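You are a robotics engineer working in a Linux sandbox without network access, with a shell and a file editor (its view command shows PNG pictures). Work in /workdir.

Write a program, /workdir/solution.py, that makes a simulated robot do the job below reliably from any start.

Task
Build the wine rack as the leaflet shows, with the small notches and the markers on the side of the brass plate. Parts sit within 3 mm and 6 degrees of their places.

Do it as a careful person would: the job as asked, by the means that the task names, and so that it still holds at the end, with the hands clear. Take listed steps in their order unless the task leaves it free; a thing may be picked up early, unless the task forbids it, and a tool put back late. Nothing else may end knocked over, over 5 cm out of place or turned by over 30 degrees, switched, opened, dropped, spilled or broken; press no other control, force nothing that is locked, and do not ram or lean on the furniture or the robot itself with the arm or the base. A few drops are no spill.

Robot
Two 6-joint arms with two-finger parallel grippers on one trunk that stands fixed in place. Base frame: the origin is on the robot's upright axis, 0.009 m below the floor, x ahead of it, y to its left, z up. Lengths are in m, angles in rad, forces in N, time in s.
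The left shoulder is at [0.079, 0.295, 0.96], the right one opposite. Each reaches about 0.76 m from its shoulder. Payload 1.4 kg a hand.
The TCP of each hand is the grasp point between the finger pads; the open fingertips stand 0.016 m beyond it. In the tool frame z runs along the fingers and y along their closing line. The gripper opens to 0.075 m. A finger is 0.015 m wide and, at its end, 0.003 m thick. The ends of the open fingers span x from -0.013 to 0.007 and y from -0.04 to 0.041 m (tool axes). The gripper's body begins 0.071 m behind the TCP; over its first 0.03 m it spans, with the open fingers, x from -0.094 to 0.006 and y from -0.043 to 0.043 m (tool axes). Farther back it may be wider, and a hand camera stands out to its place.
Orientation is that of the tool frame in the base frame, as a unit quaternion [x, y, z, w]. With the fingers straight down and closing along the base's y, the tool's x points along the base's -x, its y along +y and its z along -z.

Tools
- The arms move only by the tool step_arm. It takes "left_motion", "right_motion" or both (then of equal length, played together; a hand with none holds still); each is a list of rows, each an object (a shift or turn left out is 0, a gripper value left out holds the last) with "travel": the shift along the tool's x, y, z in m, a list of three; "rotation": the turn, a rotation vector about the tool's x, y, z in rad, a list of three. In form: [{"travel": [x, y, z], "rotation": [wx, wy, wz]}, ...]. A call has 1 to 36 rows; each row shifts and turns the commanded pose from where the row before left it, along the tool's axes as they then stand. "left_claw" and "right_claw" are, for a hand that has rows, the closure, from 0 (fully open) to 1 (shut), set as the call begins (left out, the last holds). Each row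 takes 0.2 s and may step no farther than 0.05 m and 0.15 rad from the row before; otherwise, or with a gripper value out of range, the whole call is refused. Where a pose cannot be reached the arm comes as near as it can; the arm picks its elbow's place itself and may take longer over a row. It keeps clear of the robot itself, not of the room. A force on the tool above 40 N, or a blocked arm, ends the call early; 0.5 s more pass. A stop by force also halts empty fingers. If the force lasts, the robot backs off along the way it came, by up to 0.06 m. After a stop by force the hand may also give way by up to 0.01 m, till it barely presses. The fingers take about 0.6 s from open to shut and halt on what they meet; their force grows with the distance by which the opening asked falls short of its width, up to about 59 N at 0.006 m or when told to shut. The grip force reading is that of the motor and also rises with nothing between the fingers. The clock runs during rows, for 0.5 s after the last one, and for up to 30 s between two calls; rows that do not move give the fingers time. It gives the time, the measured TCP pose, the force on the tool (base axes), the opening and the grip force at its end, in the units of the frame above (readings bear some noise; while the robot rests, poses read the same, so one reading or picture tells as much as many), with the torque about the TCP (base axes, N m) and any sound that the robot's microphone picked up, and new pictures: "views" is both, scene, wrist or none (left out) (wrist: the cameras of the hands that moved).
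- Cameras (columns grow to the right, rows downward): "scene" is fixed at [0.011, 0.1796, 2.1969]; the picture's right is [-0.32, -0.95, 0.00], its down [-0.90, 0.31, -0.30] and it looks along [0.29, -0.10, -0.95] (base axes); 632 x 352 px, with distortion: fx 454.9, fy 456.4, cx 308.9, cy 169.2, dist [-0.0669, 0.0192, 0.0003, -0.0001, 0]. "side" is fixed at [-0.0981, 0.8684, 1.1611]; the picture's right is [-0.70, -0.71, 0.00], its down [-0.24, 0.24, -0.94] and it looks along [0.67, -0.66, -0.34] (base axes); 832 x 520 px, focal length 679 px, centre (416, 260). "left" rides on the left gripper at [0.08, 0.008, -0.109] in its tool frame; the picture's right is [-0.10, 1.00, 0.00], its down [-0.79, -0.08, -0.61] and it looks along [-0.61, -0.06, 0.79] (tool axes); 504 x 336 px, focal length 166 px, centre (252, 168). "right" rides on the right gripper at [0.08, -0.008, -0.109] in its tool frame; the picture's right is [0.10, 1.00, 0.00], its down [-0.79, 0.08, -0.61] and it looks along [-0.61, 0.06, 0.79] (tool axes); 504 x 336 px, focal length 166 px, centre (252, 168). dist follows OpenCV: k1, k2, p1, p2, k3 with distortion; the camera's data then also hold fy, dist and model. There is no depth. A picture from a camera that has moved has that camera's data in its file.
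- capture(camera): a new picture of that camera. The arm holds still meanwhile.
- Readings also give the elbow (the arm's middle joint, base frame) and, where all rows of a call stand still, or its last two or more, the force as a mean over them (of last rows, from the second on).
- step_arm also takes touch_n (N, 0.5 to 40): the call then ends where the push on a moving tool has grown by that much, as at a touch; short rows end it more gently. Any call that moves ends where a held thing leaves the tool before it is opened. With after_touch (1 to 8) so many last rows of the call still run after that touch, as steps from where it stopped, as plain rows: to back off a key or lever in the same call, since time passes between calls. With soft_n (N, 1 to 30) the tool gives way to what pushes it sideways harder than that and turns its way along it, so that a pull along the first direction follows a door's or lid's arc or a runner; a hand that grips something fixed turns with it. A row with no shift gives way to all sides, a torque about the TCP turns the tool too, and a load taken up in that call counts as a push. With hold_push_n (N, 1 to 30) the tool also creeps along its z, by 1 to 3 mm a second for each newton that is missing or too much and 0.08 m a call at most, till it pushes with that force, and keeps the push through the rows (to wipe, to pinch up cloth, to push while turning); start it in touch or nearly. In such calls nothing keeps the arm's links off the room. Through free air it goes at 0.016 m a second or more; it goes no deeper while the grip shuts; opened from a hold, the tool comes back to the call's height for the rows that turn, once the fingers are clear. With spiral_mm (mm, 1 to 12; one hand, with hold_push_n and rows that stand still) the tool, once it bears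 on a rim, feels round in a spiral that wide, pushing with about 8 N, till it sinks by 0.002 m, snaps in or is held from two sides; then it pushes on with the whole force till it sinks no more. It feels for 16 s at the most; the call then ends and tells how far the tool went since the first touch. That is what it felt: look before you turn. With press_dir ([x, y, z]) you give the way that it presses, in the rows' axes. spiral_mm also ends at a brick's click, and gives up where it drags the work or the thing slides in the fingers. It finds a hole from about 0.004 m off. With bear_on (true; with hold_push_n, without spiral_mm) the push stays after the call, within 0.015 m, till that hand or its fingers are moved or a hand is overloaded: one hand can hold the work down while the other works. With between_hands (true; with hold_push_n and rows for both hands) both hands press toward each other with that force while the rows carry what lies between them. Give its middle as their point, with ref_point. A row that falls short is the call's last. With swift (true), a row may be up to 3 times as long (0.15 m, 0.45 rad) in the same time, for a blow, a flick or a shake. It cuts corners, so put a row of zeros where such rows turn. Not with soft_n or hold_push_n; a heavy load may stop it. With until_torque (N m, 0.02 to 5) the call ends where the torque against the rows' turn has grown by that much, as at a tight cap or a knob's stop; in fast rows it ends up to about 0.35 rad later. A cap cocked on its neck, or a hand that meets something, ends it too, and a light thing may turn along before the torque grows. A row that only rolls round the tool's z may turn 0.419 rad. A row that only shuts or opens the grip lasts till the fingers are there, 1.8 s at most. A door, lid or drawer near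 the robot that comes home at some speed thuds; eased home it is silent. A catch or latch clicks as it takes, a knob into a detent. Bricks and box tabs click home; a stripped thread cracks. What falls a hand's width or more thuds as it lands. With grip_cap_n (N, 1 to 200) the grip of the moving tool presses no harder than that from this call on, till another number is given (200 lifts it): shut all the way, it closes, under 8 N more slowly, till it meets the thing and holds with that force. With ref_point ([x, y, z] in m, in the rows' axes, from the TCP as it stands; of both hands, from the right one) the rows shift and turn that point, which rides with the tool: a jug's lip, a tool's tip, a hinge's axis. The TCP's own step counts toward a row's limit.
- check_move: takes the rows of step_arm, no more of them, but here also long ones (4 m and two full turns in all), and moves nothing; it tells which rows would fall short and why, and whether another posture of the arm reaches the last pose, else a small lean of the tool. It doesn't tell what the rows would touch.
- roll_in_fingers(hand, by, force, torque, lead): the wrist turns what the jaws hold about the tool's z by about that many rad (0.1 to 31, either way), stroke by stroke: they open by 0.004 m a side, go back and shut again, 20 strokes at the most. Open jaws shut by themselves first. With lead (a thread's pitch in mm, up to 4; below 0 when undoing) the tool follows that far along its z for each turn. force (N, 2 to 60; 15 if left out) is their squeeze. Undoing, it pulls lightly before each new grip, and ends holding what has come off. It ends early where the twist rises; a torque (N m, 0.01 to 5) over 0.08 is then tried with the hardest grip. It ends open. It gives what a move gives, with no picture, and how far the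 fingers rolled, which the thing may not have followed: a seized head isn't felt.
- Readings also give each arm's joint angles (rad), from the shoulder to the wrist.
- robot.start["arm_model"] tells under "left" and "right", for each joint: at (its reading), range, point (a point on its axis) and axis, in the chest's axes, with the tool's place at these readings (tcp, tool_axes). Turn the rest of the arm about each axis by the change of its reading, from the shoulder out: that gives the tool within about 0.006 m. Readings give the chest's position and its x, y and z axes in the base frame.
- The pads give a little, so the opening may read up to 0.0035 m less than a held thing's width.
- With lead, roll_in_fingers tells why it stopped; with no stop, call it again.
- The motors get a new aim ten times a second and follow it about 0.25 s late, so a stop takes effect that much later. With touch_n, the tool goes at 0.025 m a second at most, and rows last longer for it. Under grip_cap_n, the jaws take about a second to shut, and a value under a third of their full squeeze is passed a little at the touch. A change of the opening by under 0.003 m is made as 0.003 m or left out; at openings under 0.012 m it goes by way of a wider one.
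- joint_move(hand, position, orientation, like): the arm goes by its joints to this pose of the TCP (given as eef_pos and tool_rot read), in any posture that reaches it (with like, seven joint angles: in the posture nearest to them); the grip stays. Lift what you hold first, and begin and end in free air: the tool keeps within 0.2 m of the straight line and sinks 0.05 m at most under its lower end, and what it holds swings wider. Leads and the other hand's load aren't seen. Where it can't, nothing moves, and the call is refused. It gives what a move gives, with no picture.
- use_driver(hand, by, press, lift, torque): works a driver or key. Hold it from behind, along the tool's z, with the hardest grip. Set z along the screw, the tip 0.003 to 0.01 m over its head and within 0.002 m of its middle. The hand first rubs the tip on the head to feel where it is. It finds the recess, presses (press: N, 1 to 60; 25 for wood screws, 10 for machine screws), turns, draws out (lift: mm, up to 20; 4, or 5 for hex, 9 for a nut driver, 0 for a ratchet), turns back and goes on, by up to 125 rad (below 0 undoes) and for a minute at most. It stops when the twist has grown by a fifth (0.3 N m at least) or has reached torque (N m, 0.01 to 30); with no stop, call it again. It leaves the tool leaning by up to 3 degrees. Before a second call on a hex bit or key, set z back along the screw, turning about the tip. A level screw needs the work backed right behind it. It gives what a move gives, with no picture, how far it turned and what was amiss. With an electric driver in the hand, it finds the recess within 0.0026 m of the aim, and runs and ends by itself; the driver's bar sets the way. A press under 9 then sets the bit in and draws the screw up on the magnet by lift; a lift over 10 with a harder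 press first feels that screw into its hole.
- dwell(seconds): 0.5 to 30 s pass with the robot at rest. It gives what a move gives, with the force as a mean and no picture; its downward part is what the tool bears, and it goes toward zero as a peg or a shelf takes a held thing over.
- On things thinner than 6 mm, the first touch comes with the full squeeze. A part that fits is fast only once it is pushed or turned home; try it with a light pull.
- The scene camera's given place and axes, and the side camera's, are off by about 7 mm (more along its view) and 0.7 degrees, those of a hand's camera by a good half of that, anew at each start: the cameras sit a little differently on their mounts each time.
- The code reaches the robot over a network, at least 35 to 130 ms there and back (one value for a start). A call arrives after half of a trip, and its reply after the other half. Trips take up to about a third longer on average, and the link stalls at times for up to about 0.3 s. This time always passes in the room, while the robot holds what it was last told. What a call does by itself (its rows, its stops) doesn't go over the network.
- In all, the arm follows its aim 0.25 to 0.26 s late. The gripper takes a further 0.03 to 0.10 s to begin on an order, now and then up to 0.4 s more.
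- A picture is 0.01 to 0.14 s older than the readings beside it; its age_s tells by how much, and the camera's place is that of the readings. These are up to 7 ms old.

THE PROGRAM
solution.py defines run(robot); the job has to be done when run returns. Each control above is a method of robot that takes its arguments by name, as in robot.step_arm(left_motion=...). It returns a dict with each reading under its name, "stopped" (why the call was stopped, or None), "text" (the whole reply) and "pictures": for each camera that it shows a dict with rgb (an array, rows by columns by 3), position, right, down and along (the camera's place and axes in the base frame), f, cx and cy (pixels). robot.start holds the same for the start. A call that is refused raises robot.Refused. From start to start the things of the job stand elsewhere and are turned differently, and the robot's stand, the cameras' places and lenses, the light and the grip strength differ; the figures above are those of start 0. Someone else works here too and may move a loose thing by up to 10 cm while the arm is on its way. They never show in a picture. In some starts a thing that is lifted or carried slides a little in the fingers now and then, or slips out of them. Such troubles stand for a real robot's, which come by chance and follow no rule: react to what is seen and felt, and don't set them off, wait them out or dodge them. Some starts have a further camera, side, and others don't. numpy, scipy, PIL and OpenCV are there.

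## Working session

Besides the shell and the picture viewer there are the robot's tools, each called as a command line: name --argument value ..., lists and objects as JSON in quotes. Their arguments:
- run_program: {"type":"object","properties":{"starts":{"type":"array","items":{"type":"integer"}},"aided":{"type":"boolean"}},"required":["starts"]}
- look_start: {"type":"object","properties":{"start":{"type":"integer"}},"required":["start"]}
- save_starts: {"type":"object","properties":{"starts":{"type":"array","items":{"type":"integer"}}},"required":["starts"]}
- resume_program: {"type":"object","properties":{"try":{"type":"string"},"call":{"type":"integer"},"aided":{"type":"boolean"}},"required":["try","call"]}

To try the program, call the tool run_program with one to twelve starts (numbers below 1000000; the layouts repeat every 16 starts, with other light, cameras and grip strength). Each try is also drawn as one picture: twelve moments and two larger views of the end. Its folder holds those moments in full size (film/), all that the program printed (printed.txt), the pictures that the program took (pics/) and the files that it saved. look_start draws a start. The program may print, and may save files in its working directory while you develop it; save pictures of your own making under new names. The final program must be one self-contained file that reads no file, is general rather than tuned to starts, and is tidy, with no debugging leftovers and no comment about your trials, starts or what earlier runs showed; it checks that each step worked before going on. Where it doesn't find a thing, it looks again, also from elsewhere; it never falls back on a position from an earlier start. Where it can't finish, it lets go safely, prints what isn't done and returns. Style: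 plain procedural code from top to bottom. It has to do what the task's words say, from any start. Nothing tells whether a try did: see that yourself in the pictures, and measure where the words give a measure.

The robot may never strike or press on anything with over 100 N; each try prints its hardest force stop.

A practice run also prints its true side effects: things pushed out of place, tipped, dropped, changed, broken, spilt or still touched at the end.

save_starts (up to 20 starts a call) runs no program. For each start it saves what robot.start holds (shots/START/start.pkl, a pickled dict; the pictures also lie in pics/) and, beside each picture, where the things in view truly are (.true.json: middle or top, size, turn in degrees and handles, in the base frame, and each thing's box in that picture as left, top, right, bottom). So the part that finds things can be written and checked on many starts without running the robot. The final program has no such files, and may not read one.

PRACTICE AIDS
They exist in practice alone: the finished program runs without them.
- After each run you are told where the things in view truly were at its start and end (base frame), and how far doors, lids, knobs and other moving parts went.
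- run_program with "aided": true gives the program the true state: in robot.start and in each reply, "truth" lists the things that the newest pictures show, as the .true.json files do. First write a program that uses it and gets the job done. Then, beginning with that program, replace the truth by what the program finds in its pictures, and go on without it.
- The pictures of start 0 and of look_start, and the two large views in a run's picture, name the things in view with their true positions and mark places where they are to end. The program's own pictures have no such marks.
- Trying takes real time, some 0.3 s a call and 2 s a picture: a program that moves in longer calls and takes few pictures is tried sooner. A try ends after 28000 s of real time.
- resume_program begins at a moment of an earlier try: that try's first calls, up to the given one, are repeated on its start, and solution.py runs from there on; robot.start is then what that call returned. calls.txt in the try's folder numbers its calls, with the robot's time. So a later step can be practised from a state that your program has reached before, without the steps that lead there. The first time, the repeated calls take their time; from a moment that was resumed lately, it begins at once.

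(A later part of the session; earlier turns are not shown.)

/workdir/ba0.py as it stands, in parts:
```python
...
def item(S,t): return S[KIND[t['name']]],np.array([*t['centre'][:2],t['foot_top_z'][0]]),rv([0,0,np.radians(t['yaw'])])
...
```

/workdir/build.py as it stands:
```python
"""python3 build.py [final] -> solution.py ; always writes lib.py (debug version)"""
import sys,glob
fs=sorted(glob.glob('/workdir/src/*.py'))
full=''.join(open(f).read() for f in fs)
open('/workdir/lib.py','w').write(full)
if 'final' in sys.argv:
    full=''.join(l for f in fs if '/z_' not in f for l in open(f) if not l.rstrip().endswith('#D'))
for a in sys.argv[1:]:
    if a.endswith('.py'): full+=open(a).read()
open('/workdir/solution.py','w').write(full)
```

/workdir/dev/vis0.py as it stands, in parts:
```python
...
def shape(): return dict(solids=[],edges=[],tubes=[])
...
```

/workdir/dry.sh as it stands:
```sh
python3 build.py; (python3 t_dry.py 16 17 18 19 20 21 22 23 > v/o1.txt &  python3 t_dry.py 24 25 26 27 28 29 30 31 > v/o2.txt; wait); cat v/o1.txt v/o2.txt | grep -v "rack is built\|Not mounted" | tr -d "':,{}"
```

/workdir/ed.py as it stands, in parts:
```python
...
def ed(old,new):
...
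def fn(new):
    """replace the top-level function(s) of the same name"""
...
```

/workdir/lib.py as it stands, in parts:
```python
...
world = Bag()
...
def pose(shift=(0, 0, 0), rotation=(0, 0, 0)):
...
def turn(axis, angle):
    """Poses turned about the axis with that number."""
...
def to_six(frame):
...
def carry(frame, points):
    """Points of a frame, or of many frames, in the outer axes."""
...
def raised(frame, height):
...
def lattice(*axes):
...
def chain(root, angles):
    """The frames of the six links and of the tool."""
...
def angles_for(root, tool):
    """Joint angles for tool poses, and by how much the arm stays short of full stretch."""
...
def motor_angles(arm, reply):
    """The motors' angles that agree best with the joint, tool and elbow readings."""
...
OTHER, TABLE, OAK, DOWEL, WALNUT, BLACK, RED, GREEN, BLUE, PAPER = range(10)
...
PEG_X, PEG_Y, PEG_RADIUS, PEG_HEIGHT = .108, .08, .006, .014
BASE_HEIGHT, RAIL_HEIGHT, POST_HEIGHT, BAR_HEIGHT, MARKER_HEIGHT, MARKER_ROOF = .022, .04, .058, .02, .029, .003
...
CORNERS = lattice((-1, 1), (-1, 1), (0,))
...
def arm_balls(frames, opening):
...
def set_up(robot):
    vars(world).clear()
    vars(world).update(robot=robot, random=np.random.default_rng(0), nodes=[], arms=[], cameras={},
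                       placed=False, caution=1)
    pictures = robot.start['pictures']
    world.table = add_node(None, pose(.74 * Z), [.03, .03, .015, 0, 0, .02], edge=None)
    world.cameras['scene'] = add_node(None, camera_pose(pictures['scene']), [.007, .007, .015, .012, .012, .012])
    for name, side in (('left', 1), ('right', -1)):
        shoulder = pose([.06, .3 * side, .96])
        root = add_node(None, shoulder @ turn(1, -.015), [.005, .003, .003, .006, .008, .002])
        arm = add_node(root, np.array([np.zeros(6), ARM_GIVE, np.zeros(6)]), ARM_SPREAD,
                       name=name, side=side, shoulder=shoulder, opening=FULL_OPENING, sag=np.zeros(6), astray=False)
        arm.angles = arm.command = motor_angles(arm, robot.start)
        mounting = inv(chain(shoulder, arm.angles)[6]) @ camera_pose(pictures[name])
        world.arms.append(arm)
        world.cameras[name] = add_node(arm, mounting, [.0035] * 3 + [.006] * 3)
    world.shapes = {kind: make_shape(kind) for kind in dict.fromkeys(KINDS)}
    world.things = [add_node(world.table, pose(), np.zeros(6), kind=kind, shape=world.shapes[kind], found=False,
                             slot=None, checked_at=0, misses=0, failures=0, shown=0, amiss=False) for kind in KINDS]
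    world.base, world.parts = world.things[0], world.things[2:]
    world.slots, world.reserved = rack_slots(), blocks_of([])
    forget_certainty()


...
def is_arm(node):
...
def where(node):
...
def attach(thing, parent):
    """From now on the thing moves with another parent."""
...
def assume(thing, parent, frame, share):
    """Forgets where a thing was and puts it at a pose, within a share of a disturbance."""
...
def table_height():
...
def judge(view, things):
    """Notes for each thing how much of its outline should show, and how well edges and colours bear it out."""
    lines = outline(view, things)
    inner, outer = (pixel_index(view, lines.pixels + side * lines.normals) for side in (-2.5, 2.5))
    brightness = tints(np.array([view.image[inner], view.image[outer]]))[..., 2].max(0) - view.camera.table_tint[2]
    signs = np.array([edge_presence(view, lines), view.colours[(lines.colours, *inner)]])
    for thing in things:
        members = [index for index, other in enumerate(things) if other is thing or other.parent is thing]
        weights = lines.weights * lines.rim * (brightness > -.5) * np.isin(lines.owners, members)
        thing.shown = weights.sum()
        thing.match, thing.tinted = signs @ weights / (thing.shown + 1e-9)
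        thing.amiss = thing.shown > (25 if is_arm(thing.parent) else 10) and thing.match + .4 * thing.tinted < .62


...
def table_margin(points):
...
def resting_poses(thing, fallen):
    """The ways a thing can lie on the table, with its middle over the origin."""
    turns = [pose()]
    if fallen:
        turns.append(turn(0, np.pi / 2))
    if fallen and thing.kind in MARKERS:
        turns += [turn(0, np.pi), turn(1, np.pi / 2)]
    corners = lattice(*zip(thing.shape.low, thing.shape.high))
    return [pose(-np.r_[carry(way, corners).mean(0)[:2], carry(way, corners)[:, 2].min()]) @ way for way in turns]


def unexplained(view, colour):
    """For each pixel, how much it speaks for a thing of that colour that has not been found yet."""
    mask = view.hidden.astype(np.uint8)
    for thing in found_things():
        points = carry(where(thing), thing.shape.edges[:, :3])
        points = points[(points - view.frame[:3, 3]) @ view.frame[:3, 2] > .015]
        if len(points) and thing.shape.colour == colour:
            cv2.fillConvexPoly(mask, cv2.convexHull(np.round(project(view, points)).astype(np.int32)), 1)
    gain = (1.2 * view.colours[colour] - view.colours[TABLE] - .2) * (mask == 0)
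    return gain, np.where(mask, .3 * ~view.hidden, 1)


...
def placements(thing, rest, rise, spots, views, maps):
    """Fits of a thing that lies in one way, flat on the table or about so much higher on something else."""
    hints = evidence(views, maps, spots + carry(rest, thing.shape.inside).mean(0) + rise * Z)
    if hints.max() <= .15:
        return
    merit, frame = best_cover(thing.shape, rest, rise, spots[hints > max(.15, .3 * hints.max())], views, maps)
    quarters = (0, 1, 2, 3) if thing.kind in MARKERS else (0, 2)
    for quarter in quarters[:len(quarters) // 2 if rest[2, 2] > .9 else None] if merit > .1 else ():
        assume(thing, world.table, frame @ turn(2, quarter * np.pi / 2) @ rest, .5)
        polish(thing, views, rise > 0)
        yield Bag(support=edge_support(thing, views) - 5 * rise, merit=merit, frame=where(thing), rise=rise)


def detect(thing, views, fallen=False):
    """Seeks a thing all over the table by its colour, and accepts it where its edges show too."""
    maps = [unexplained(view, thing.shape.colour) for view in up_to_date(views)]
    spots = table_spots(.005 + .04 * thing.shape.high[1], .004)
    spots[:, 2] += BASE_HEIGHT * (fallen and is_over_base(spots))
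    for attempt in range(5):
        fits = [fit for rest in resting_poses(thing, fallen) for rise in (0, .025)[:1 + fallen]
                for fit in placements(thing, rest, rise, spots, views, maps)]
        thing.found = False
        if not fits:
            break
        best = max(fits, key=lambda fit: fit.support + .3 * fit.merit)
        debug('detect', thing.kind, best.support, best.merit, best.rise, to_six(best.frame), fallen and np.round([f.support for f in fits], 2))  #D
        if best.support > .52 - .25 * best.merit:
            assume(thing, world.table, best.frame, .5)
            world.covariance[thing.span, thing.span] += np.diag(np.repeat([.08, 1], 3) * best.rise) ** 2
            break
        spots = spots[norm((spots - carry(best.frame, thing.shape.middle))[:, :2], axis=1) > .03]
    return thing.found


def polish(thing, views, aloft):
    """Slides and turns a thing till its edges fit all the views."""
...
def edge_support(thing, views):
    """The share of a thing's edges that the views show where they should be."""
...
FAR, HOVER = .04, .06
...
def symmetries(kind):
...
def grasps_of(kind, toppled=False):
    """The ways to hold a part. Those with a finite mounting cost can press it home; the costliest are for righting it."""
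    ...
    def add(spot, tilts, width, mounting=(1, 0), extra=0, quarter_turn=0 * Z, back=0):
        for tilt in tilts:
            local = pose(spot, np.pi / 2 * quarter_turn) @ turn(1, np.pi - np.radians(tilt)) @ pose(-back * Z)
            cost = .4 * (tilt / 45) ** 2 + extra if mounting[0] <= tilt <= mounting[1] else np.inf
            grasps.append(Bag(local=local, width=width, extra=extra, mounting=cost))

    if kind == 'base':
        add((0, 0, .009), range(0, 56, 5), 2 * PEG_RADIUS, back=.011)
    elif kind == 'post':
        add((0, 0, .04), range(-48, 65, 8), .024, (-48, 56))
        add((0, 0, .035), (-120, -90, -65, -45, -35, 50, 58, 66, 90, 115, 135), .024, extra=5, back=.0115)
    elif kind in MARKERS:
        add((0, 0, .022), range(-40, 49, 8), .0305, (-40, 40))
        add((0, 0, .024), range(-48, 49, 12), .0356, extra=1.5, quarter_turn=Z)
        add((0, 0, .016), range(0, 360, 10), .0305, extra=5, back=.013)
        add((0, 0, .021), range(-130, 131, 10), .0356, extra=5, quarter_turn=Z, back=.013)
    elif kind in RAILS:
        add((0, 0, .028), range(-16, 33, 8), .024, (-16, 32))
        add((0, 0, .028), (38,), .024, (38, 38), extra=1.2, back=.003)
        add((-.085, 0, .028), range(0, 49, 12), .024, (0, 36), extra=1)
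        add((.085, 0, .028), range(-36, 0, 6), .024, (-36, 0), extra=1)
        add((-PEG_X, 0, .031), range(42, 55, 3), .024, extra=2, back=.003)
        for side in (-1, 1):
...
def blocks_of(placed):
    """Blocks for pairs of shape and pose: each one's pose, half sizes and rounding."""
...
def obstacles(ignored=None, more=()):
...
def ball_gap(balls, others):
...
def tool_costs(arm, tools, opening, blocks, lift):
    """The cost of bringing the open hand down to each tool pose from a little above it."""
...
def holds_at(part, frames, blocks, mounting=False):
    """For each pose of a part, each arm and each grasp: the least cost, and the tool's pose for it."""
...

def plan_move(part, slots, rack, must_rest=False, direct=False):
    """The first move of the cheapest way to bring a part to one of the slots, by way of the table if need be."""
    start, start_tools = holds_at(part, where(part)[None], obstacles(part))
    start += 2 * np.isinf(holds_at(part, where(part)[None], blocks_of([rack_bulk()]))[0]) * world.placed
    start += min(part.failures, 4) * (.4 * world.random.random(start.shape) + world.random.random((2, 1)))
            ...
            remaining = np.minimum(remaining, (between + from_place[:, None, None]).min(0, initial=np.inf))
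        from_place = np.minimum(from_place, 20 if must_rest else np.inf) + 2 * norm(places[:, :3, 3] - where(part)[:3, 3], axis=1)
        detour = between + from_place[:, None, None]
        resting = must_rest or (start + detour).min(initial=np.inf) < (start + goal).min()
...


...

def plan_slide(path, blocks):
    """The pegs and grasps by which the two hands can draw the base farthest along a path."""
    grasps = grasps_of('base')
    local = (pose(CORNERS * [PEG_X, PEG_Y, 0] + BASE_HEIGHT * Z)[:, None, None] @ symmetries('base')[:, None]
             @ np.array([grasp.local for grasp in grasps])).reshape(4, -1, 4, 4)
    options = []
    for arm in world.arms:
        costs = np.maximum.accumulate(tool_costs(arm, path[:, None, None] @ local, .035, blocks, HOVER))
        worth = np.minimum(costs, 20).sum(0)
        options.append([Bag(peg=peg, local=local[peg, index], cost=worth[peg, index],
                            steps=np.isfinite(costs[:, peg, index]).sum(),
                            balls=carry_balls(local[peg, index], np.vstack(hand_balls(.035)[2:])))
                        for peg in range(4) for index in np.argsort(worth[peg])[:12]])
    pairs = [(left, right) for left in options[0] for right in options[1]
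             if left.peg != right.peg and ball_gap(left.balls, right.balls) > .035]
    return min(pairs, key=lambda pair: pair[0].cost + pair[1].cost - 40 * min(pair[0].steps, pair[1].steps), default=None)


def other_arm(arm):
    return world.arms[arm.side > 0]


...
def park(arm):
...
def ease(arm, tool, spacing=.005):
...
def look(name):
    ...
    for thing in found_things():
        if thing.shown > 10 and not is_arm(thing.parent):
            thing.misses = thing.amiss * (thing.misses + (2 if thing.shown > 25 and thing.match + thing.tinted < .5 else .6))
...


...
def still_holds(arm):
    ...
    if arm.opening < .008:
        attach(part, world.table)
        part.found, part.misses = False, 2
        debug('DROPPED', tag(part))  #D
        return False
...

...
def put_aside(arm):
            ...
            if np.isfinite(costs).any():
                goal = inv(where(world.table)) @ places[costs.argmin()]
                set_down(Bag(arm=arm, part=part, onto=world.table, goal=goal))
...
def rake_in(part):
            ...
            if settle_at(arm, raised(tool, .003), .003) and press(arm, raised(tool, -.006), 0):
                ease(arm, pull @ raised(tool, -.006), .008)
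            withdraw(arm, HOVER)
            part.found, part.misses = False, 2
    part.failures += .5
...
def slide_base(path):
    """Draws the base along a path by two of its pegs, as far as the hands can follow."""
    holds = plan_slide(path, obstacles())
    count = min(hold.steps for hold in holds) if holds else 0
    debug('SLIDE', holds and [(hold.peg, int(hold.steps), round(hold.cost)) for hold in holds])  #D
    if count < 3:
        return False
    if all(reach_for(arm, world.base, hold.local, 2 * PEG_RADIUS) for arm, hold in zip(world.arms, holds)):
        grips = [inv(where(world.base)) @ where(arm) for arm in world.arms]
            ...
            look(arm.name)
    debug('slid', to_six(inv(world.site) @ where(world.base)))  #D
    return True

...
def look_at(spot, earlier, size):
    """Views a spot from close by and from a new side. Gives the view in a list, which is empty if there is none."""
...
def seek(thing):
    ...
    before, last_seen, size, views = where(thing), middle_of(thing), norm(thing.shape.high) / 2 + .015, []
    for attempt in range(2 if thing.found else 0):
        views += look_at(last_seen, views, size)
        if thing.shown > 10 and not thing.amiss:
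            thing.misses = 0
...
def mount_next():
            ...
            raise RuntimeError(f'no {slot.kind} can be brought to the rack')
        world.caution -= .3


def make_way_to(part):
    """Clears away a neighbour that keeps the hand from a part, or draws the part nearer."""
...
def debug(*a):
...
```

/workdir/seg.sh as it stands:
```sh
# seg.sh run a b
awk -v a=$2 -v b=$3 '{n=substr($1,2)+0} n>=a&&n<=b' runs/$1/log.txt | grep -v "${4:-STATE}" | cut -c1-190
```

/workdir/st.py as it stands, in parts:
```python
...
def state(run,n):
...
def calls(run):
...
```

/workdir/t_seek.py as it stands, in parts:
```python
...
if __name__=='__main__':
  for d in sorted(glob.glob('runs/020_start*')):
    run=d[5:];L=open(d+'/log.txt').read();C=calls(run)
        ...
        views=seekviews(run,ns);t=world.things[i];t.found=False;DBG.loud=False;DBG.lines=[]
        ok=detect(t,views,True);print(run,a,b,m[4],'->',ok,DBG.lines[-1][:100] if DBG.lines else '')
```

View /workdir/v/a.jpg

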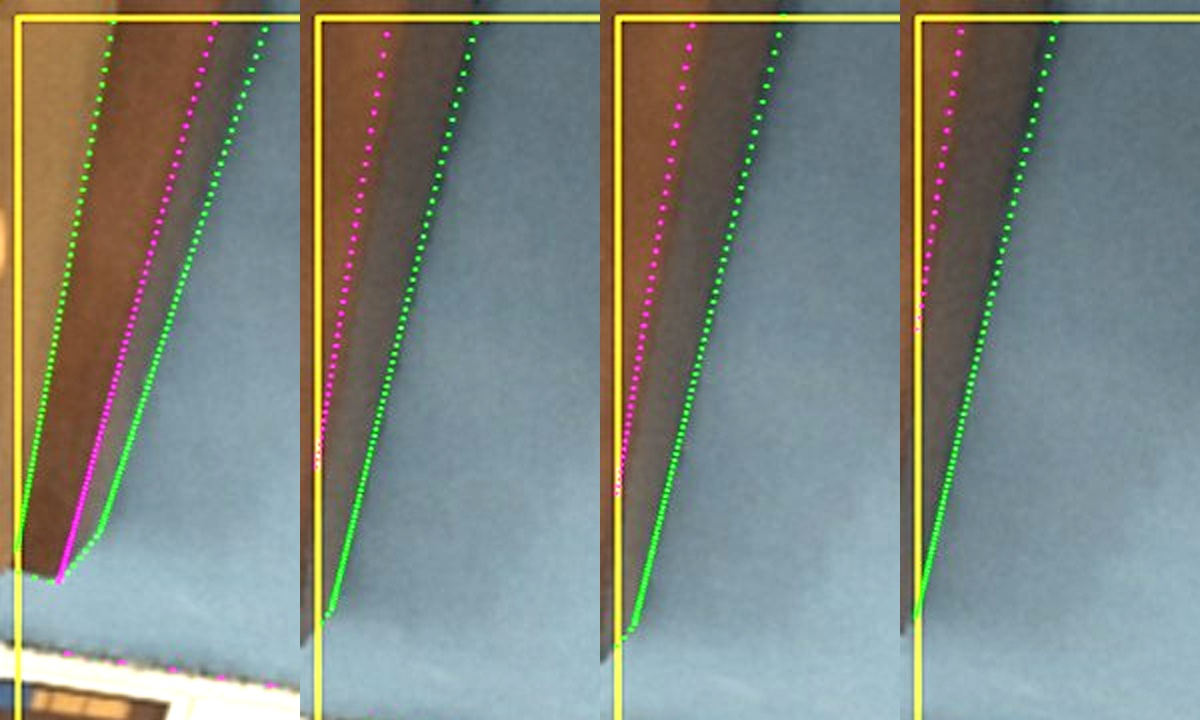

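```bash
cd /workdir && sh seg.sh 022_start50 854 866 "STATE" | cut -c1-150; python3 - <<'EOF'
from st import *
C=calls('022_start50')
for n in range(855,865):
    r=C[n][4]
    if 'right_eef_pos' in r: print(n,C[n][1],r['right_eef_pos'],r['right_contact_force'],r['right_joint angles'],r['right_width'])
import re
for d in sorted(glob.glob('runs/01[7-9]_start*')+glob.glob('runs/02[02]_start*')):
    run=d[5:];L=open(d+'/log.txt').read()
    for m in re.finditer(r'\[(\d+)\] STOPPED stopped in row (\d+) \((\w+) hand\): the force',L):
        C=calls(run);n=int(m[1]);r=C[n][4];state(run,sorted(int(f[-8:-4]) for f in glob.glob(d+'/state*'))[0]);a=world.arms[m[3]=='right'];q=motor_angles(a,r)
        print(run,n,m[2],q,'slack',angles_for(a.shoulder,chain(a.shoulder,q)[6])[1].round(4),r[m[3]+'_contact_force'])
EOF
```

```text
[854] MOUNTED blue20 [-0.8  0.3  0.1] 0.8546
[854] MOVE top8 right slot 1.055 [ 0.449 -0.035  0.998]
[859]    settle 3.8 [ 7.  6. -4.  3. -3. -7.] [ 0.  5. -5.  4. -1. -1.]
[862] STOPPED stopped in row 15 (right hand): the force on the tool passed its limit at 40 N (the readings are from after the stop); the commanded pos
[862] HINDERED 0 0.004739
[863] FAILED top8
[863] MOVE top8 right slot 1.49 [ 0.449 -0.034  0.998]
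855 step_arm [0.1984, -0.4182, 1.0351] [-0.4, -0.8, -0.2] [-0.66, -0.307, 0.0, 1.847, 1.428, 1.634, 0.042] 0.0415
856 step_arm [0.5565, -0.2913, 0.8153] [-4.9, -0.3, -0.7] [0.028, 0.628, 0.0, 1.78, 0.072, 1.599, -0.016] 0.0415
857 dwell [0.5575, -0.2911, 0.8161] [-5.2, 0.3, 1.1] [0.028, 0.628, 0.0, 1.777, 0.072, 1.597, -0.016] 0.0415
859 step_arm [0.5597, -0.2882, 0.7819] [1.5, 0.5, -0.4] [0.031, 0.712, 0.0, 1.794, -0.03, 1.592, -0.021] 0.0415
860 dwell [0.5597, -0.2882, 0.7819] [2.2, 0.3, -0.8] [0.031, 0.712, 0.0, 1.794, -0.03, 1.592, -0.021] 0.0415
862 step_arm [0.563, -0.2895, 0.7522] [0.3, 0.8, 0.8] [0.028, 0.796, 0.0, 1.789, -0.112, 1.587, -0.016] 0.0415
863 step_arm [0.5589, -0.2924, 0.8103] [0.6, 1.1, -0.3] [0.024, 0.646, 0.0, 1.775, 0.056, 1.59, -0.026] 0.0415
864 step_arm [0.5589, -0.2924, 0.8103] [2.6, 0.2, -0.2] [0.024, 0.646, 0.0, 1.775, 0.056, 1.59, -0.026] 0.0415
017_start16 702 6 [ 1.009  1.007 -0.197 -0.771 -0.552  1.576] slack 0.0807 [-1.7, -5.4, 1.4]
017_start17 2207 5 [ 0.356  0.574  0.693 -1.995  0.038  0.065] slack 0.2422 [-1.0, 0.5, 3.0]
019_start38 380 9 [-0.961  1.19  -0.875 -0.73   0.036  0.176] slack 0.0133 [6.0, -8.6, 2.8]
022_start50 862 15 [ 0.028  0.796  0.219 -1.682 -0.016  0.016] slack 0.1472 [0.3, 0.8, 0.8]
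```

```bash
cd /workdir && sh seg.sh 022_start49 708 750 "settle\|STATE" | cut -c1-150; python3 mont.py v/a.jpg 3 0.6 $(ls runs/022_start49/look07[1-3]*.jpg | head -6)
```

```text
[708] MOUNTED post16 [ 0.5 -0.3 -0. ] 0.853
[708] MOVE post17 right slot 2.178 [0.293 0.16  0.894]
[717] grip post17 0.0225
[720]   doubt 0 ['post17 o-4 s29 m0.44 t0.24']
[720]   doubt 1 ['post17 o-1 s29 m0.48 t0.23']
[720]   doubt 2 ['post17 o-0 s27 m0.50 t0.20']
[720]    held post17 s30 m0.43 t0.24 [28.7 -0.  25. ] [-0.74   0.    -0.672]
[720] FAILED post17
[722]   doubt 0 ['post17 o-4 s29 m0.43 t0.26']
[722]   doubt 1 ['post17 o-0 s28 m0.47 t0.23']
[722]   doubt 2 ['post17 o-0 s28 m0.49 t0.26']
[722]    held post17 s30 m0.42 t0.24 [28.7 -0.  25. ] [-0.74   0.    -0.672]
[722] ASIDE post17
[725]   doubt 0 ['post17 o-4 s30 m0.44 t0.26']
[725]   doubt 1 ['post17 o-1 s30 m0.47 t0.21']
[725]   doubt 2 ['post17 o-0 s30 m0.47 t0.19']
[725]    held post17 s30 m0.42 t0.21 [28.7 -0.  25. ] [-0.74   0.    -0.672]
[727] down -0.4425
[732]   doubt 0 ['post17 o3 s60 m0.16 t0.12']
[732]   doubt 1 ['post17 o4 s57 m0.18 t0.21']
[732]   doubt 2 ['post17 o0 s56 m0.18 t0.22']
[732] SEEK post17 True
[735]   doubt 0 ['post17 o-0 s43 m0.25 t0.02', 'red18 o1 s11 m0.53 t0.01']
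[735]   doubt 1 ['post17 o9 s36 m0.24 t0.21', 'red18 o1 s11 m0.63 t0.01']
[735]   doubt 2 ['post17 o0 s37 m0.23 t0.21', 'red18 o2 s8 m0.69 t0.17']
[739]   doubt 0 ['post17 o5 s31 m0.26 t0.30']
[739]   doubt 1 ['post17 o6 s20 m0.38 t0.34']
[739]   doubt 2 ['post17 o0 s18 m0.46 t0.53']
[742] detect post 0.7019 0.695 0 [ 0.589 -0.488  0.746  0.935 -1.561 -1.561] [0.2  0.03 0.7  0.47 0.03 0.04]
[745] detect post 0.6957 0.7455 0 [ 0.59  -0.489  0.746  0.935 -1.561 -1.561] [0.13 0.08 0.7  0.45 0.07 0.03]
[748] detect post 0.6855 0.7632 0 [ 0.59  -0.489  0.746  0.939 -1.558 -1.558] [0.   0.18 0.69 0.41 0.2  0.14]
[748] SOUGHT post17 True [ 0.59  -0.489  0.746  0.939 -1.558 -1.558]
[748] MOVE post17 right table 16.86 [ 0.53  -0.47   0.734]
```

View /workdir/v/a.jpg

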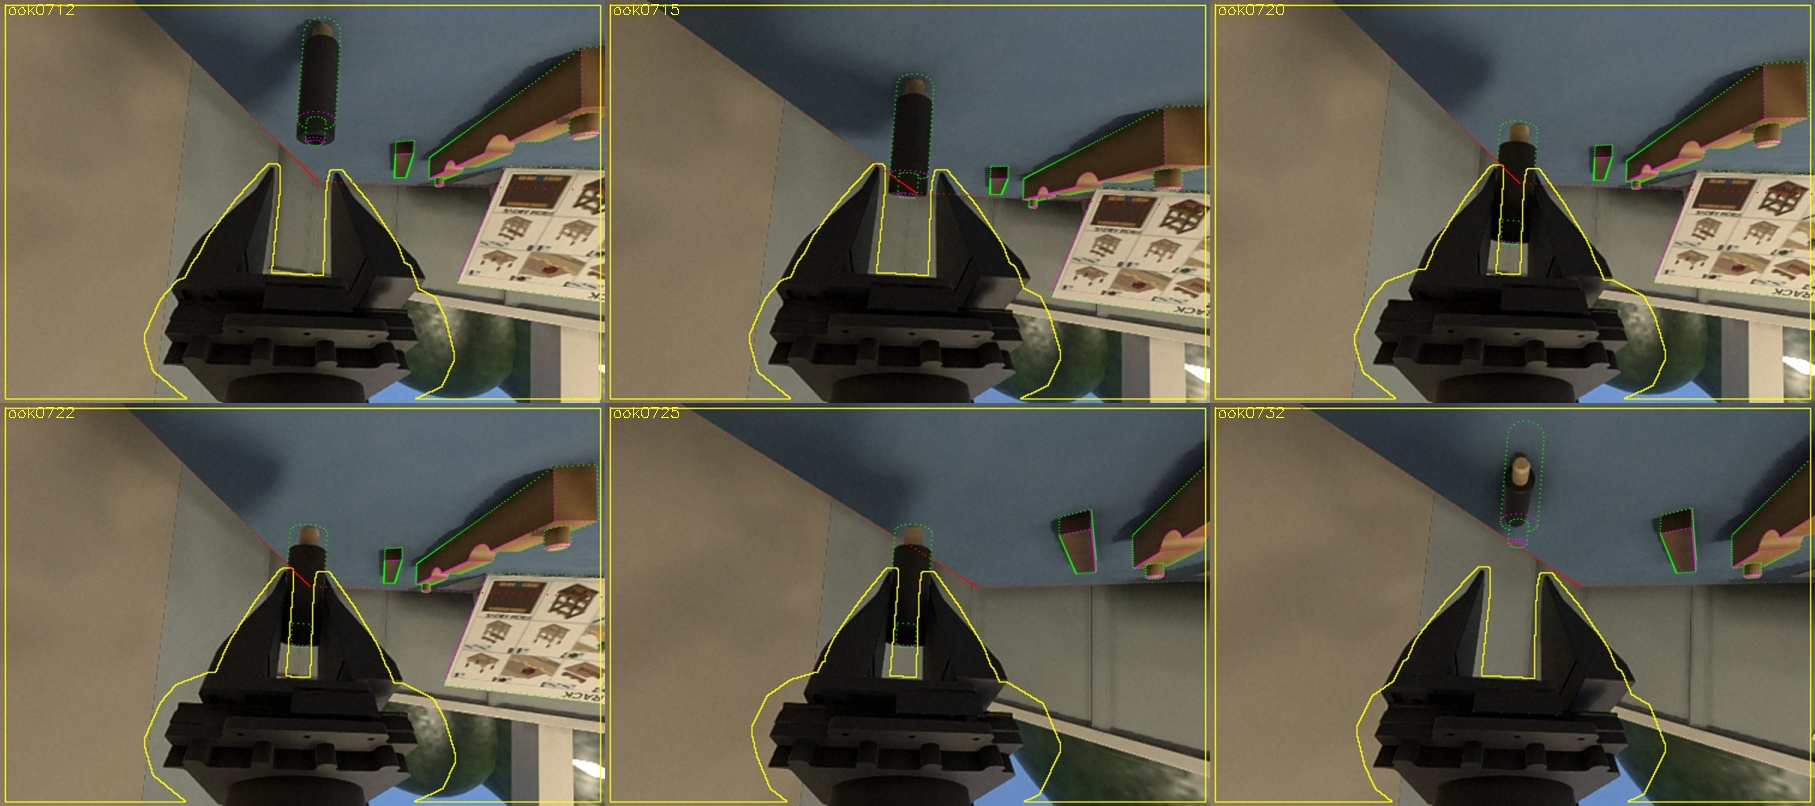

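```bash
cd /workdir && grep -E "post17" runs/022_start49/log.txt | grep -v doubt | cut -c1-130 | sed -n '6,16p;27,40p'
```

```text
[144] SOUGHT post17 True [ 0.475 -0.029  0.744  1.265 -1.118 -1.118]
[144] MOVE post17 right table 16.27 [ 0.46  -0.46   0.732]
[154] grip post17 0.023
[157]    held post17 s21 m0.75 t0.41 [-27.1  -0.1  33.2] [ 0.713  0.004 -0.701]
[161]    held post17 s26 m0.67 t0.37 [-27.4  -0.2  33.1] [ 0.71   0.004 -0.704]
[708] MOVE post17 right slot 2.178 [0.293 0.16  0.894]
[717] grip post17 0.0225
[720]    held post17 s30 m0.43 t0.24 [28.7 -0.  25. ] [-0.74   0.    -0.672]
[720] FAILED post17
[722]    held post17 s30 m0.42 t0.24 [28.7 -0.  25. ] [-0.74   0.    -0.672]
[722] ASIDE post17
[789]    held post17 s36 m0.95 t0.69 [22.3 -0.  36.3] [-0.527  0.001 -0.85 ]
[793]    held post17 s35 m0.95 t0.69 [22.3 -0.  36.3] [-0.53   0.001 -0.848]
[799]    held post17 s27 m0.94 t0.61 [22.3 -0.1 36.2] [-0.53   0.002 -0.848]
[804] MOUNTED post17 [ 0.3 -0.1 -0.1] 0.8785
```

```bash
cd /workdir && cat t_mark2.py; for s in 49 50 52 54 56 58; do echo == $s; grep -E "nodded|check|MOUNTED (red|gree|blue)|RECHECK" runs/022_start$s/log.txt | sed -E 's/^\[[0-9]+\] +//; s/\[ +/[/' | awk '{ if($1=="nodded") printf "n%.1f ", substr($2,2); else if($1=="check") printf "c%.1f ", substr($2,2); else if ($1=="RECHECK") printf "RE: "; else printf "=> %s %s\n", $2, substr($3,2)}'; done
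```

```text
from st import *
import re
for d in sorted(glob.glob(f'runs/{sys.argv[1]}*')):
    run=d[5:];C=calls(run);L=open(d+'/log.txt').read()
    for col in ('red','gree'):
        M=re.findall(r'\[(\d+)\] MOUNTED '+col+r'\d+ \[ *(\S+)',L)
        if not M: continue
        n0=int(M[-1][0]);out=[];last=None;vals=[]
        for n in range(n0-8,max(C)+1):
            t=C[n][4].get('truth') or [];m=[x for x in t if x['name'].startswith(col)];b=[x for x in t if 'base' in x['name']]
            if not(m and b): continue
            r=[x for x in t if 'neck' in x['name'] and norm(np.array(x['centre'])-m[0]['centre'])<.02]
            if not r: continue
            y=np.radians(b[0]['yaw']);v=1000*(np.array(m[0]['centre'])-r[0]['centre'])@[np.cos(y),np.sin(y),0];vals.append(v)
            if last is None or abs(v-last)>1.45: out.append(f'{n}:{v:.1f}');last=v
        print(run[-2:],col,'est',M[-1][1],'first',round(np.mean(vals[:40]),1),'last',round(np.mean(vals[-60:]),1),' '.join(out[:8]))
== 49
n0.1 c-0.2 c-0.4 => red18 -0.4
RE: c-0.2 c-1.0 => red18 -0.8
n0.0 c-0.5 c-0.0 => gree19 0.
RE: c-0.3 c0.1 => gree19 0.2
n-2.4 n-0.0 c-0.4 c-0.1 => blue20 -0.1
RE: c0.2 c0.2 => blue20 0.2
== 50
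n-2.2 n-0.2 c0.1 c-0.2 => red18 -0.2
RE: c-0.8 c-0.6 => red18 -0.3
n-1.6 n0.7 c-0.5 c-0.4 => gree19 -0.4
RE: c-1.5 c-0.8 => gree19 -1.
n-1.7 n0.3 c-0.5 c-0.5 => blue20 -0.8
RE: c-0.7 c-0.7 => blue20 -0.7
== 52
n2.7 n0.6 c-0.3 c-0.3 => red18 -0.6
RE: c-0.3 c-0.5 => red18 -0.7
n0.6 c0.5 c0.2 => gree19 0.5
RE: c1.5 c1.4 => gree19 1.9
n0.9 c-2.6 c-2.9 => blue20 -2.9
n-0.9 n-2.4 n1.5 n-1.0 c0.3 c0.3 => blue20 0.1
RE: c0.9 c-0.1 => blue20 0.1
== 54
n0.0 c0.4 c-0.1 => red18 0.
RE: c-1.2 c0.1 => red18 0.2
n0.4 c-0.3 c-0.8 => gree19 -0.6
RE: c-1.0 c1.3 => gree19 1.1
n0.8 c0.9 c0.4 => blue20 0.2
RE: c1.2 c0.6 => blue20 0.5
== 56
n-0.7 c-0.7 c-0.5 => red18 -0.4
RE: c0.1 c-0.1 => red18 -0.1
n-0.2 c0.3 c0.7 => gree19 0.6
RE: c1.0 c1.3 => gree19 1.1
n1.1 n0.7 c0.5 c0.4 => blue20 0.6
RE: c0.8 c0.4 => blue20 -0.2
== 58
n1.0 n-0.8 c-0.6 c-0.5 => red18 -0.5
RE: c-1.5 c-0.9 => red18 -0.9
n-3.7 n2.0 n-1.4 n1.1 c-1.9 c-1.6 => gree19 -1.6
n-4.3 n1.2 n-0.6 c-0.2 c0.1 => gree19 0.1
RE: c-1.1 c-1.0 => gree19 -0.7
n4.5 n1.0 c0.2 c0.0 => blue20 0.4
RE: c0.1 c0.7 => blue20 0.8
```

```bash
cd /workdir && cat > e1.py <<'EOF'
from ed import *
ed("""        if len(points) and thing.shape.colour == colour:""","""        if len(points) and thing.shape.colour in (colour, PAPER):""")
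ed("""    corners = lattice(*zip(thing.shape.low, thing.shape.high))
    return [pose(-np.r_[carry(way, corners).mean(0)[:2], carry(way, corners)[:, 2].min()]) @ way for way in turns]""",
"""    corners, body = lattice(*zip(thing.shape.low, thing.shape.high)), thing.shape.blocks[0][0]
    return [pose(-np.r_[(way @ body)[:2, 3], carry(way, corners)[:, 2].min()]) @ way for way in turns]""")
ed('''"""The ways a thing can lie on the table, with its middle over the origin."""''','''"""The ways a thing can lie on the table, with its body's middle over the origin."""''')
ed("""        add((0, 0, .04), range(-48, 65, 8), .024, (-48, 56))
""","""        add((0, 0, .04), range(-48, 65, 8), .024, (-48, 56))
        add((0, 0, .052), (54, 58, 62), .024, extra=1, back=.007)
        add((0, 0, POST_HEIGHT + .0105), (60, 64, 68), 2 * PEG_RADIUS, extra=3, back=.01)
""")
ed("""        add((0, 0, .024), range(-48, 49, 12), .0356, extra=1.5, quarter_turn=Z)
""","""        add((-.008, 0, .024), (44, 48, 52), .0305, extra=1.5, back=.007)
        add((0, 0, .024), range(-48, 49, 12), .0356, extra=1.5, quarter_turn=Z)
        add((0, 0, .025), (44, 48, 52), .0356, extra=3, quarter_turn=Z, back=.01)
""")
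ed("""        thing.amiss = thing.shown > (25 if is_arm(thing.parent) else 10) and thing.match + .4 * thing.tinted < .62""",
"""        thing.in_view = thing.shown > (35 if thing is world.base else 25 if is_arm(thing.parent) else 10)
        thing.amiss = thing.in_view and thing.match + .4 * thing.tinted < .62""")
ed("""        if thing.shown > 10 and not is_arm(thing.parent):""","""        if thing.in_view and not is_arm(thing.parent):""")
ed("""slot=None, checked_at=0, misses=0, failures=0, shown=0, amiss=False)""","""slot=None, checked_at=0, misses=0, failures=0, in_view=False, amiss=False)""")
ed("""    for attempt in range(2 if thing.found else 0):
        views += look_at(last_seen, views, size)
        if thing.shown > 10 and not thing.amiss:""","""    for attempt in range(1 + thing.found):
        views += look_at(last_seen, views, size)
        if thing.found and thing.in_view and not thing.amiss:""")
ed("""                ease(arm, pull @ raised(tool, -.006), .008)
""","""                ease(arm, pull @ raised(tool, -.006), .008)
                assume(part, world.table, pull @ where(part), 1)
""")
ed("""        attach(part, world.table)
        part.found, part.misses = False, 2
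""","""        assume(part, world.table, raised(where(part), table_height() - where(part)[2, 3]), 1)
        part.found, part.misses = False, 2
""")
ed("""        world.caution -= .3
""","""        world.caution -= .3
        for part in parts:
            part.found, part.misses = False, 2
""")
ed("""        from_place = np.minimum(from_place, 20 if must_rest else np.inf) + 2 * norm(places[:, :3, 3] - where(part)[:3, 3], axis=1)
""","""        from_place = np.minimum(from_place, 20 if must_rest else np.inf) + place_costs(part, places)
""")
ed("""def plan_move(part""",'''def place_costs(part, places):
    """A place on the table should be near, and so far from the edge that the part would not fall off if dropped."""
    return 2 * norm((places - where(part))[:, :3, 3], axis=1) + 10 * np.maximum(.12 - table_margin(places[:, :3, 3]), 0)


def plan_move(part''')
ed("""                goal = inv(where(world.table)) @ places[costs.argmin()]""","""                goal = inv(where(world.table)) @ places[(costs + place_costs(part, places)).argmin()]""")
fn('''def plan_slide(path, blocks):
    """The pegs and grasps by which the two hands can draw the base farthest along a path, clear of each other."""
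    grasps = grasps_of('base')
    local = (pose(CORNERS * [PEG_X, PEG_Y, 0] + BASE_HEIGHT * Z)[:, None, None] @ symmetries('base')[:, None]
             @ np.array([grasp.local for grasp in grasps])).reshape(4, -1, 4, 4)
    options = []
    for arm in world.arms:
        costs = np.maximum.accumulate(tool_costs(arm, path[:, None, None] @ local, .035, blocks, HOVER))
        worth = np.minimum(costs, 20).sum(0) + 2 * world.base.failures * world.random.random(local.shape[:2])
        angles = angles_for(arm.parent.local, path[:, None, None] @ local)[0]
        options.append([Bag(peg=peg, local=local[peg, index], cost=worth[peg, index],
                            steps=np.isfinite(costs[:, peg, index]).sum(),
                            balls=np.concatenate(arm_balls(chain(arm.parent.local, angles[:, peg, index]), .035), -2))
                        for peg in range(4) for index in np.argsort(worth[peg])[:24]])
    pairs = [(min(left.steps, right.steps), left, right)
             for left in options[0] for right in options[1] if left.peg != right.peg]
    for count, left, right in sorted(pairs, key=lambda pair: pair[1].cost + pair[2].cost - 40 * pair[0]):
        if count > 2 and ball_gap(left.balls[:count], right.balls[:count]).min() > .02:
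            return count, (left, right)
    return 0, None
''')
ed("""    holds = plan_slide(path, obstacles())
    count = min(hold.steps for hold in holds) if holds else 0
""","""    count, holds = plan_slide(path, obstacles())
""")
ed("""    if count < 3:
        return False
    if all(reach_for""","""    if not holds:
        return
    park(world.arms[1])
    if all(reach_for""")
ed("""    debug('slid', to_six(inv(world.site) @ where(world.base)))  #D
    return True""","""    debug('slid', to_six(inv(world.site) @ where(world.base)))  #D""")
EOF
python3 e1.py; python3 build.py; cat > t_reach.py <<'EOF'
from st import *
state('022_start58',36);a=world.arms[0]
for kind in ('post','red marker','neck rail','top bar'):
    p=[t for t in world.parts if t.kind==kind][0];out=[]
    for yaw in range(0,91,15):
        r=np.arange(.5,.9,.005);F=pose(np.c_[.06+r,0*r+.3,0*r+table_height()],np.radians(yaw)*Z)
        c=holds_at(p,F,blocks_of([]))[0].min((1,2));out.append(round(r[np.isfinite(c)].max(),3).item())
    print(kind,out)
EOF
python3 t_reach.py; grep -n "shown" t_dry.py; python3 t_seek.py | cut -c1-150 | grep post
```

```text
post [0.755, 0.755, 0.755, 0.755, 0.755, 0.755, 0.755]
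red marker [0.715, 0.705, 0.69, 0.655, 0.685, 0.7, 0.71]
neck rail [0.815, 0.805, 0.77, 0.71, 0.625, 0.55, 0.525]
top bar [0.77, 0.76, 0.735, 0.685, 0.62, 0.555, 0.53]
020_start32 127 136 post14 True [ 0.551 -0.369  0.759  1.06   1.417  1.417] -> True [0] detect post 0.7139 0.6725 0 [ 0.551 -0.369  0.759  1.059  1.41
020_start33 56 68 post14 True [0.534 0.108 0.78  0.305 1.671 1.113] -> True [0] detect post 0.6625 0.4931 0 [0.535 0.108 0.78  0.896 1.602 1.602] [ 0.
020_start35 86 122 post13 False [ 0.248 -0.145  0.827  0.054  2.052  1.927] -> True [0] detect post 0.4776 0.3851 0 [ 0.545 -0.069  0.763  0.511  1.93
020_start37 55 64 post12 True [ 0.311 -0.425  0.744  0.322 -2.054 -2.054] -> True [0] detect post 0.6552 0.68 0 [ 0.311 -0.425  0.744  0.326 -2.051 -2
020_start41 57 69 post13 True [ 0.419  0.235  0.751  1.185 -1.246 -1.246] -> True [0] detect post 0.8145 0.3625 0 [0.362 0.238 0.751 1.228 1.179 1.179
020_start47 84 97 post10 True [0.355 0.596 0.762 1.571 0.015 0.015] -> True [0] detect post 0.7974 0.4845 0 [ 0.356  0.538  0.762  0.031 -2.207 -2.207
```

```bash
cd /workdir && cat > e1.py <<'EOF'
from ed import *
ed("""        assume(thing, world.table, frame @ turn(2, quarter * np.pi / 2) @ rest, .5)
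        polish(thing, views, rise > 0)
        yield Bag(support=edge_support(thing, views) - 5 * rise, merit=merit, frame=where(thing), rise=rise)
""",'''        yield fit_from(thing, frame @ turn(2, quarter * np.pi / 2) @ rest, merit, rise, views)


def fit_from(thing, frame, merit, rise, views):
    assume(thing, world.table, frame, .5)
    polish(thing, views, rise > 0)
    return Bag(support=edge_support(thing, views) - 5 * rise, merit=merit, frame=where(thing), rise=rise)


def nudged(thing, frame):
    middle = pose(carry(frame, thing.shape.middle)[0])
    shift, spin = world.random.normal(size=(2, 3)) * [[.002, .002, 0], [0, 0, .008 / norm(thing.shape.high)]]
    return middle @ pose(shift, spin) @ inv(middle) @ frame
''')
ed("""        thing.found = False
        if not fits:
            break
        best = max""","""        for fit in 5 * fallen * sorted(fits, key=lambda fit: -fit.support)[:4]:
            fits.append(fit_from(thing, nudged(thing, fit.frame), fit.merit, fit.rise, views))
        thing.found = False
        if not fits:
            break
        best = max""")
EOF
python3 e1.py; python3 build.py; sed -i "s|glob.glob('runs/020_start\*')|glob.glob('runs/02[02]_start*')|; s|ok=detect(t,views,True);print(run,a,b,m\[4\],'->',ok,DBG.lines\[-1\]\[:100\]|t0=time.time();ok=detect(t,views,True);print(run,a,m[4],'->',ok,round(time.time()-t0,1),DBG.lines[-1][11:].split(']')[0]|" t_seek.py; python3 t_seek.py
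```

```text
020_start32 56 neck3 True [ 0.634 -0.286  0.757  0.352  2.035  2.035] -> True 1.5 neck rail 0.7573 0.7923 0 [ 0.634 -0.286  0.757  0.353  2.035  2.035
020_start32 127 post14 True [ 0.551 -0.369  0.759  1.06   1.417  1.417] -> True 0.8 post 0.7147 0.6725 0 [ 0.551 -0.369  0.759  1.061  1.416  1.416
020_start32 178 red18 True [0.422 0.194 0.774 0.792 3.04  0.   ] -> True 1.6 red marker 0.6524 0.6177 0 [ 0.422  0.195  0.774  3.045 -0.772 -0.   
020_start33 56 post14 True [0.534 0.108 0.78  0.305 1.671 1.113] -> True 0.9 post 0.6644 0.4931 0 [0.535 0.108 0.78  0.896 1.603 1.603
020_start33 154 bott4 True [ 0.58   0.497  0.746 -0.    -0.    -2.103] -> True 1.8 bottle rail 0.7328 0.6916 0 [ 0.58   0.497  0.746 -0.    -0.    -2.104
020_start33 182 gree19 True [0.663 0.166 0.761 1.012 1.475 1.475] -> True 1.6 green marker 0.7314 0.6094 0 [ 0.691  0.178  0.761  1.384 -0.884 -0.884
020_start35 55 neck2 True [ 0.468 -0.405  0.729  0.     0.     0.65 ] -> True 1.6 neck rail 0.7424 0.7885 0 [ 0.468 -0.405  0.729 -0.    -0.    -2.492
020_start35 86 post13 False [ 0.248 -0.145  0.827  0.054  2.052  1.927] -> True 0.8 post 0.697 0.3851 0 [ 0.546 -0.068  0.763  0.366  2.027  2.027
020_start35 167 gree19 False [ 0.304 -0.458  0.821  0.815 -0.801  0.81 ] -> False 0.0 
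020_start37 55 post12 True [ 0.311 -0.425  0.744  0.322 -2.054 -2.054] -> True 0.9 post 0.6592 0.68 0 [ 0.311 -0.425  0.744  0.333 -2.047 -2.047
020_start37 130 gree19 True [0.354 0.465 0.761 0.432 3.112 0.   ] -> True 1.6 green marker 0.6392 0.4672 0 [0.354 0.465 0.761 0.408 3.115 0.   
020_start41 57 post13 True [ 0.419  0.235  0.751  1.185 -1.246 -1.246] -> True 1.0 post 0.8177 0.3625 0 [0.362 0.238 0.751 1.228 1.179 1.179
020_start41 134 red18 True [ 0.509  0.336  0.756 -2.216  0.011  2.216] -> True 1.7 red marker 0.743 0.2824 0 [ 0.508  0.336  0.756 -2.22   0.003  2.22 
020_start41 256 neck2 True [ 0.476 -0.522  0.74  -0.    -0.    -3.039] -> True 1.5 neck rail 0.6419 0.7983 0 [ 0.475 -0.522  0.74   0.     0.     0.104
020_start47 55 neck2 True [ 0.56  -0.253  0.749 -0.    -0.    -2.286] -> True 1.5 neck rail 0.7971 0.7819 0 [ 0.559 -0.252  0.749  0.     0.     0.842
020_start47 84 post10 True [0.355 0.596 0.762 1.571 0.015 0.015] -> True 0.8 post 0.7986 0.4845 0 [ 0.356  0.538  0.762  0.032 -2.207 -2.207
020_start47 163 red18 True [0.344 0.497 0.779 2.964 1.04  0.   ] -> True 1.7 red marker 0.7806 0.5741 0 [ 0.344  0.497  0.779  1.036 -2.966 -0.   
022_start49 46 bott3 True [ 0.455  0.231  0.732 -0.001  0.    -2.812] -> True 1.8 bottle rail 0.7759 0.667 0 [0.455 0.231 0.732 0.    0.    0.33 
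022_start49 134 post17 True [ 0.475 -0.029  0.744  1.265 -1.118 -1.118] -> True 0.8 post 0.7472 0.6794 0 [ 0.417 -0.036  0.744  1.153  1.293  1.293
022_start49 1007 top9 True [ 0.456 -0.236  0.734  0.     0.    -0.194] -> True 1.0 top bar 0.8373 0.7929 0 [ 0.456 -0.236  0.734  0.     0.    -0.194
022_start50 904 top9 True [0.748 0.5   0.739 0.    0.    0.112] -> True 1.0 top bar 0.6963 0.7645 0 [0.748 0.5   0.739 0.    0.    0.112
022_start54 851 top9 True [ 0.506  0.44   0.734  0.     0.    -1.415] -> True 0.8 top bar 0.7247 0.2182 0 [0.505 0.438 0.734 0.    0.    1.724
022_start58 984 top8 True [ 0.53  -0.288  0.75   0.     0.    -0.412] -> True 0.9 top bar 0.6234 0.7855 0 [ 0.53  -0.288  0.75   0.     0.    -0.412
```

```bash
cd /workdir && sh dry.sh 2>&1 | cut -c1-170
```

```text
16 48s vacant 0 MOVE 26  table  7 SLIDE 1 RAKE 0   route 0 NO ROUTE 0 FAILED 0 EXC 0
17 48s vacant 0 MOVE 25  table  6 SLIDE 1 RAKE 0   route 0 NO ROUTE 0 FAILED 0 EXC 0
18 46s vacant 0 MOVE 26  table  7 SLIDE 1 RAKE 0   route 0 NO ROUTE 0 FAILED 0 EXC 0
19 38s vacant 0 MOVE 23  table  4 SLIDE 1 RAKE 1   route 0 NO ROUTE 0 FAILED 0 EXC 0
20 50s vacant 0 MOVE 28  table  9 SLIDE 2 RAKE 0   route 0 NO ROUTE 0 FAILED 0 EXC 0
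21 38s vacant 0 MOVE 24  table  5 SLIDE 1 RAKE 0   route 0 NO ROUTE 0 FAILED 0 EXC 0
22 38s vacant 0 MOVE 24  table  5 SLIDE 1 RAKE 1   route 0 NO ROUTE 0 FAILED 0 EXC 0
23 47s vacant 0 MOVE 27  table  8 SLIDE 1 RAKE 0   route 0 NO ROUTE 0 FAILED 0 EXC 0
24 33s vacant 0 MOVE 23  table  4 SLIDE 1 RAKE 0   route 0 NO ROUTE 0 FAILED 0 EXC 0
25 55s vacant 0 MOVE 26  table  7 SLIDE 1 RAKE 0   route 0 NO ROUTE 0 FAILED 0 EXC 0
26 43s vacant 0 MOVE 26  table  7 SLIDE 1 RAKE 0   route 0 NO ROUTE 0 FAILED 0 EXC 0
27 55s vacant 0 MOVE 29  table  10 SLIDE 1 RAKE 0   route 0 NO ROUTE 0 FAILED 0 EXC 0
28 39s vacant 0 MOVE 23  table  4 SLIDE 1 RAKE 0   route 0 NO ROUTE 0 FAILED 0 EXC 0
29 40s vacant 0 MOVE 25  table  6 SLIDE 1 RAKE 0   route 0 NO ROUTE 0 FAILED 0 EXC 0
30 49s vacant 0 MOVE 26  table  7 SLIDE 1 RAKE 1   route 0 NO ROUTE 0 FAILED 0 EXC 0
31 37s vacant 0 MOVE 25  table  6 SLIDE 1 RAKE 0   route 0 NO ROUTE 0 FAILED 0 EXC 0
```

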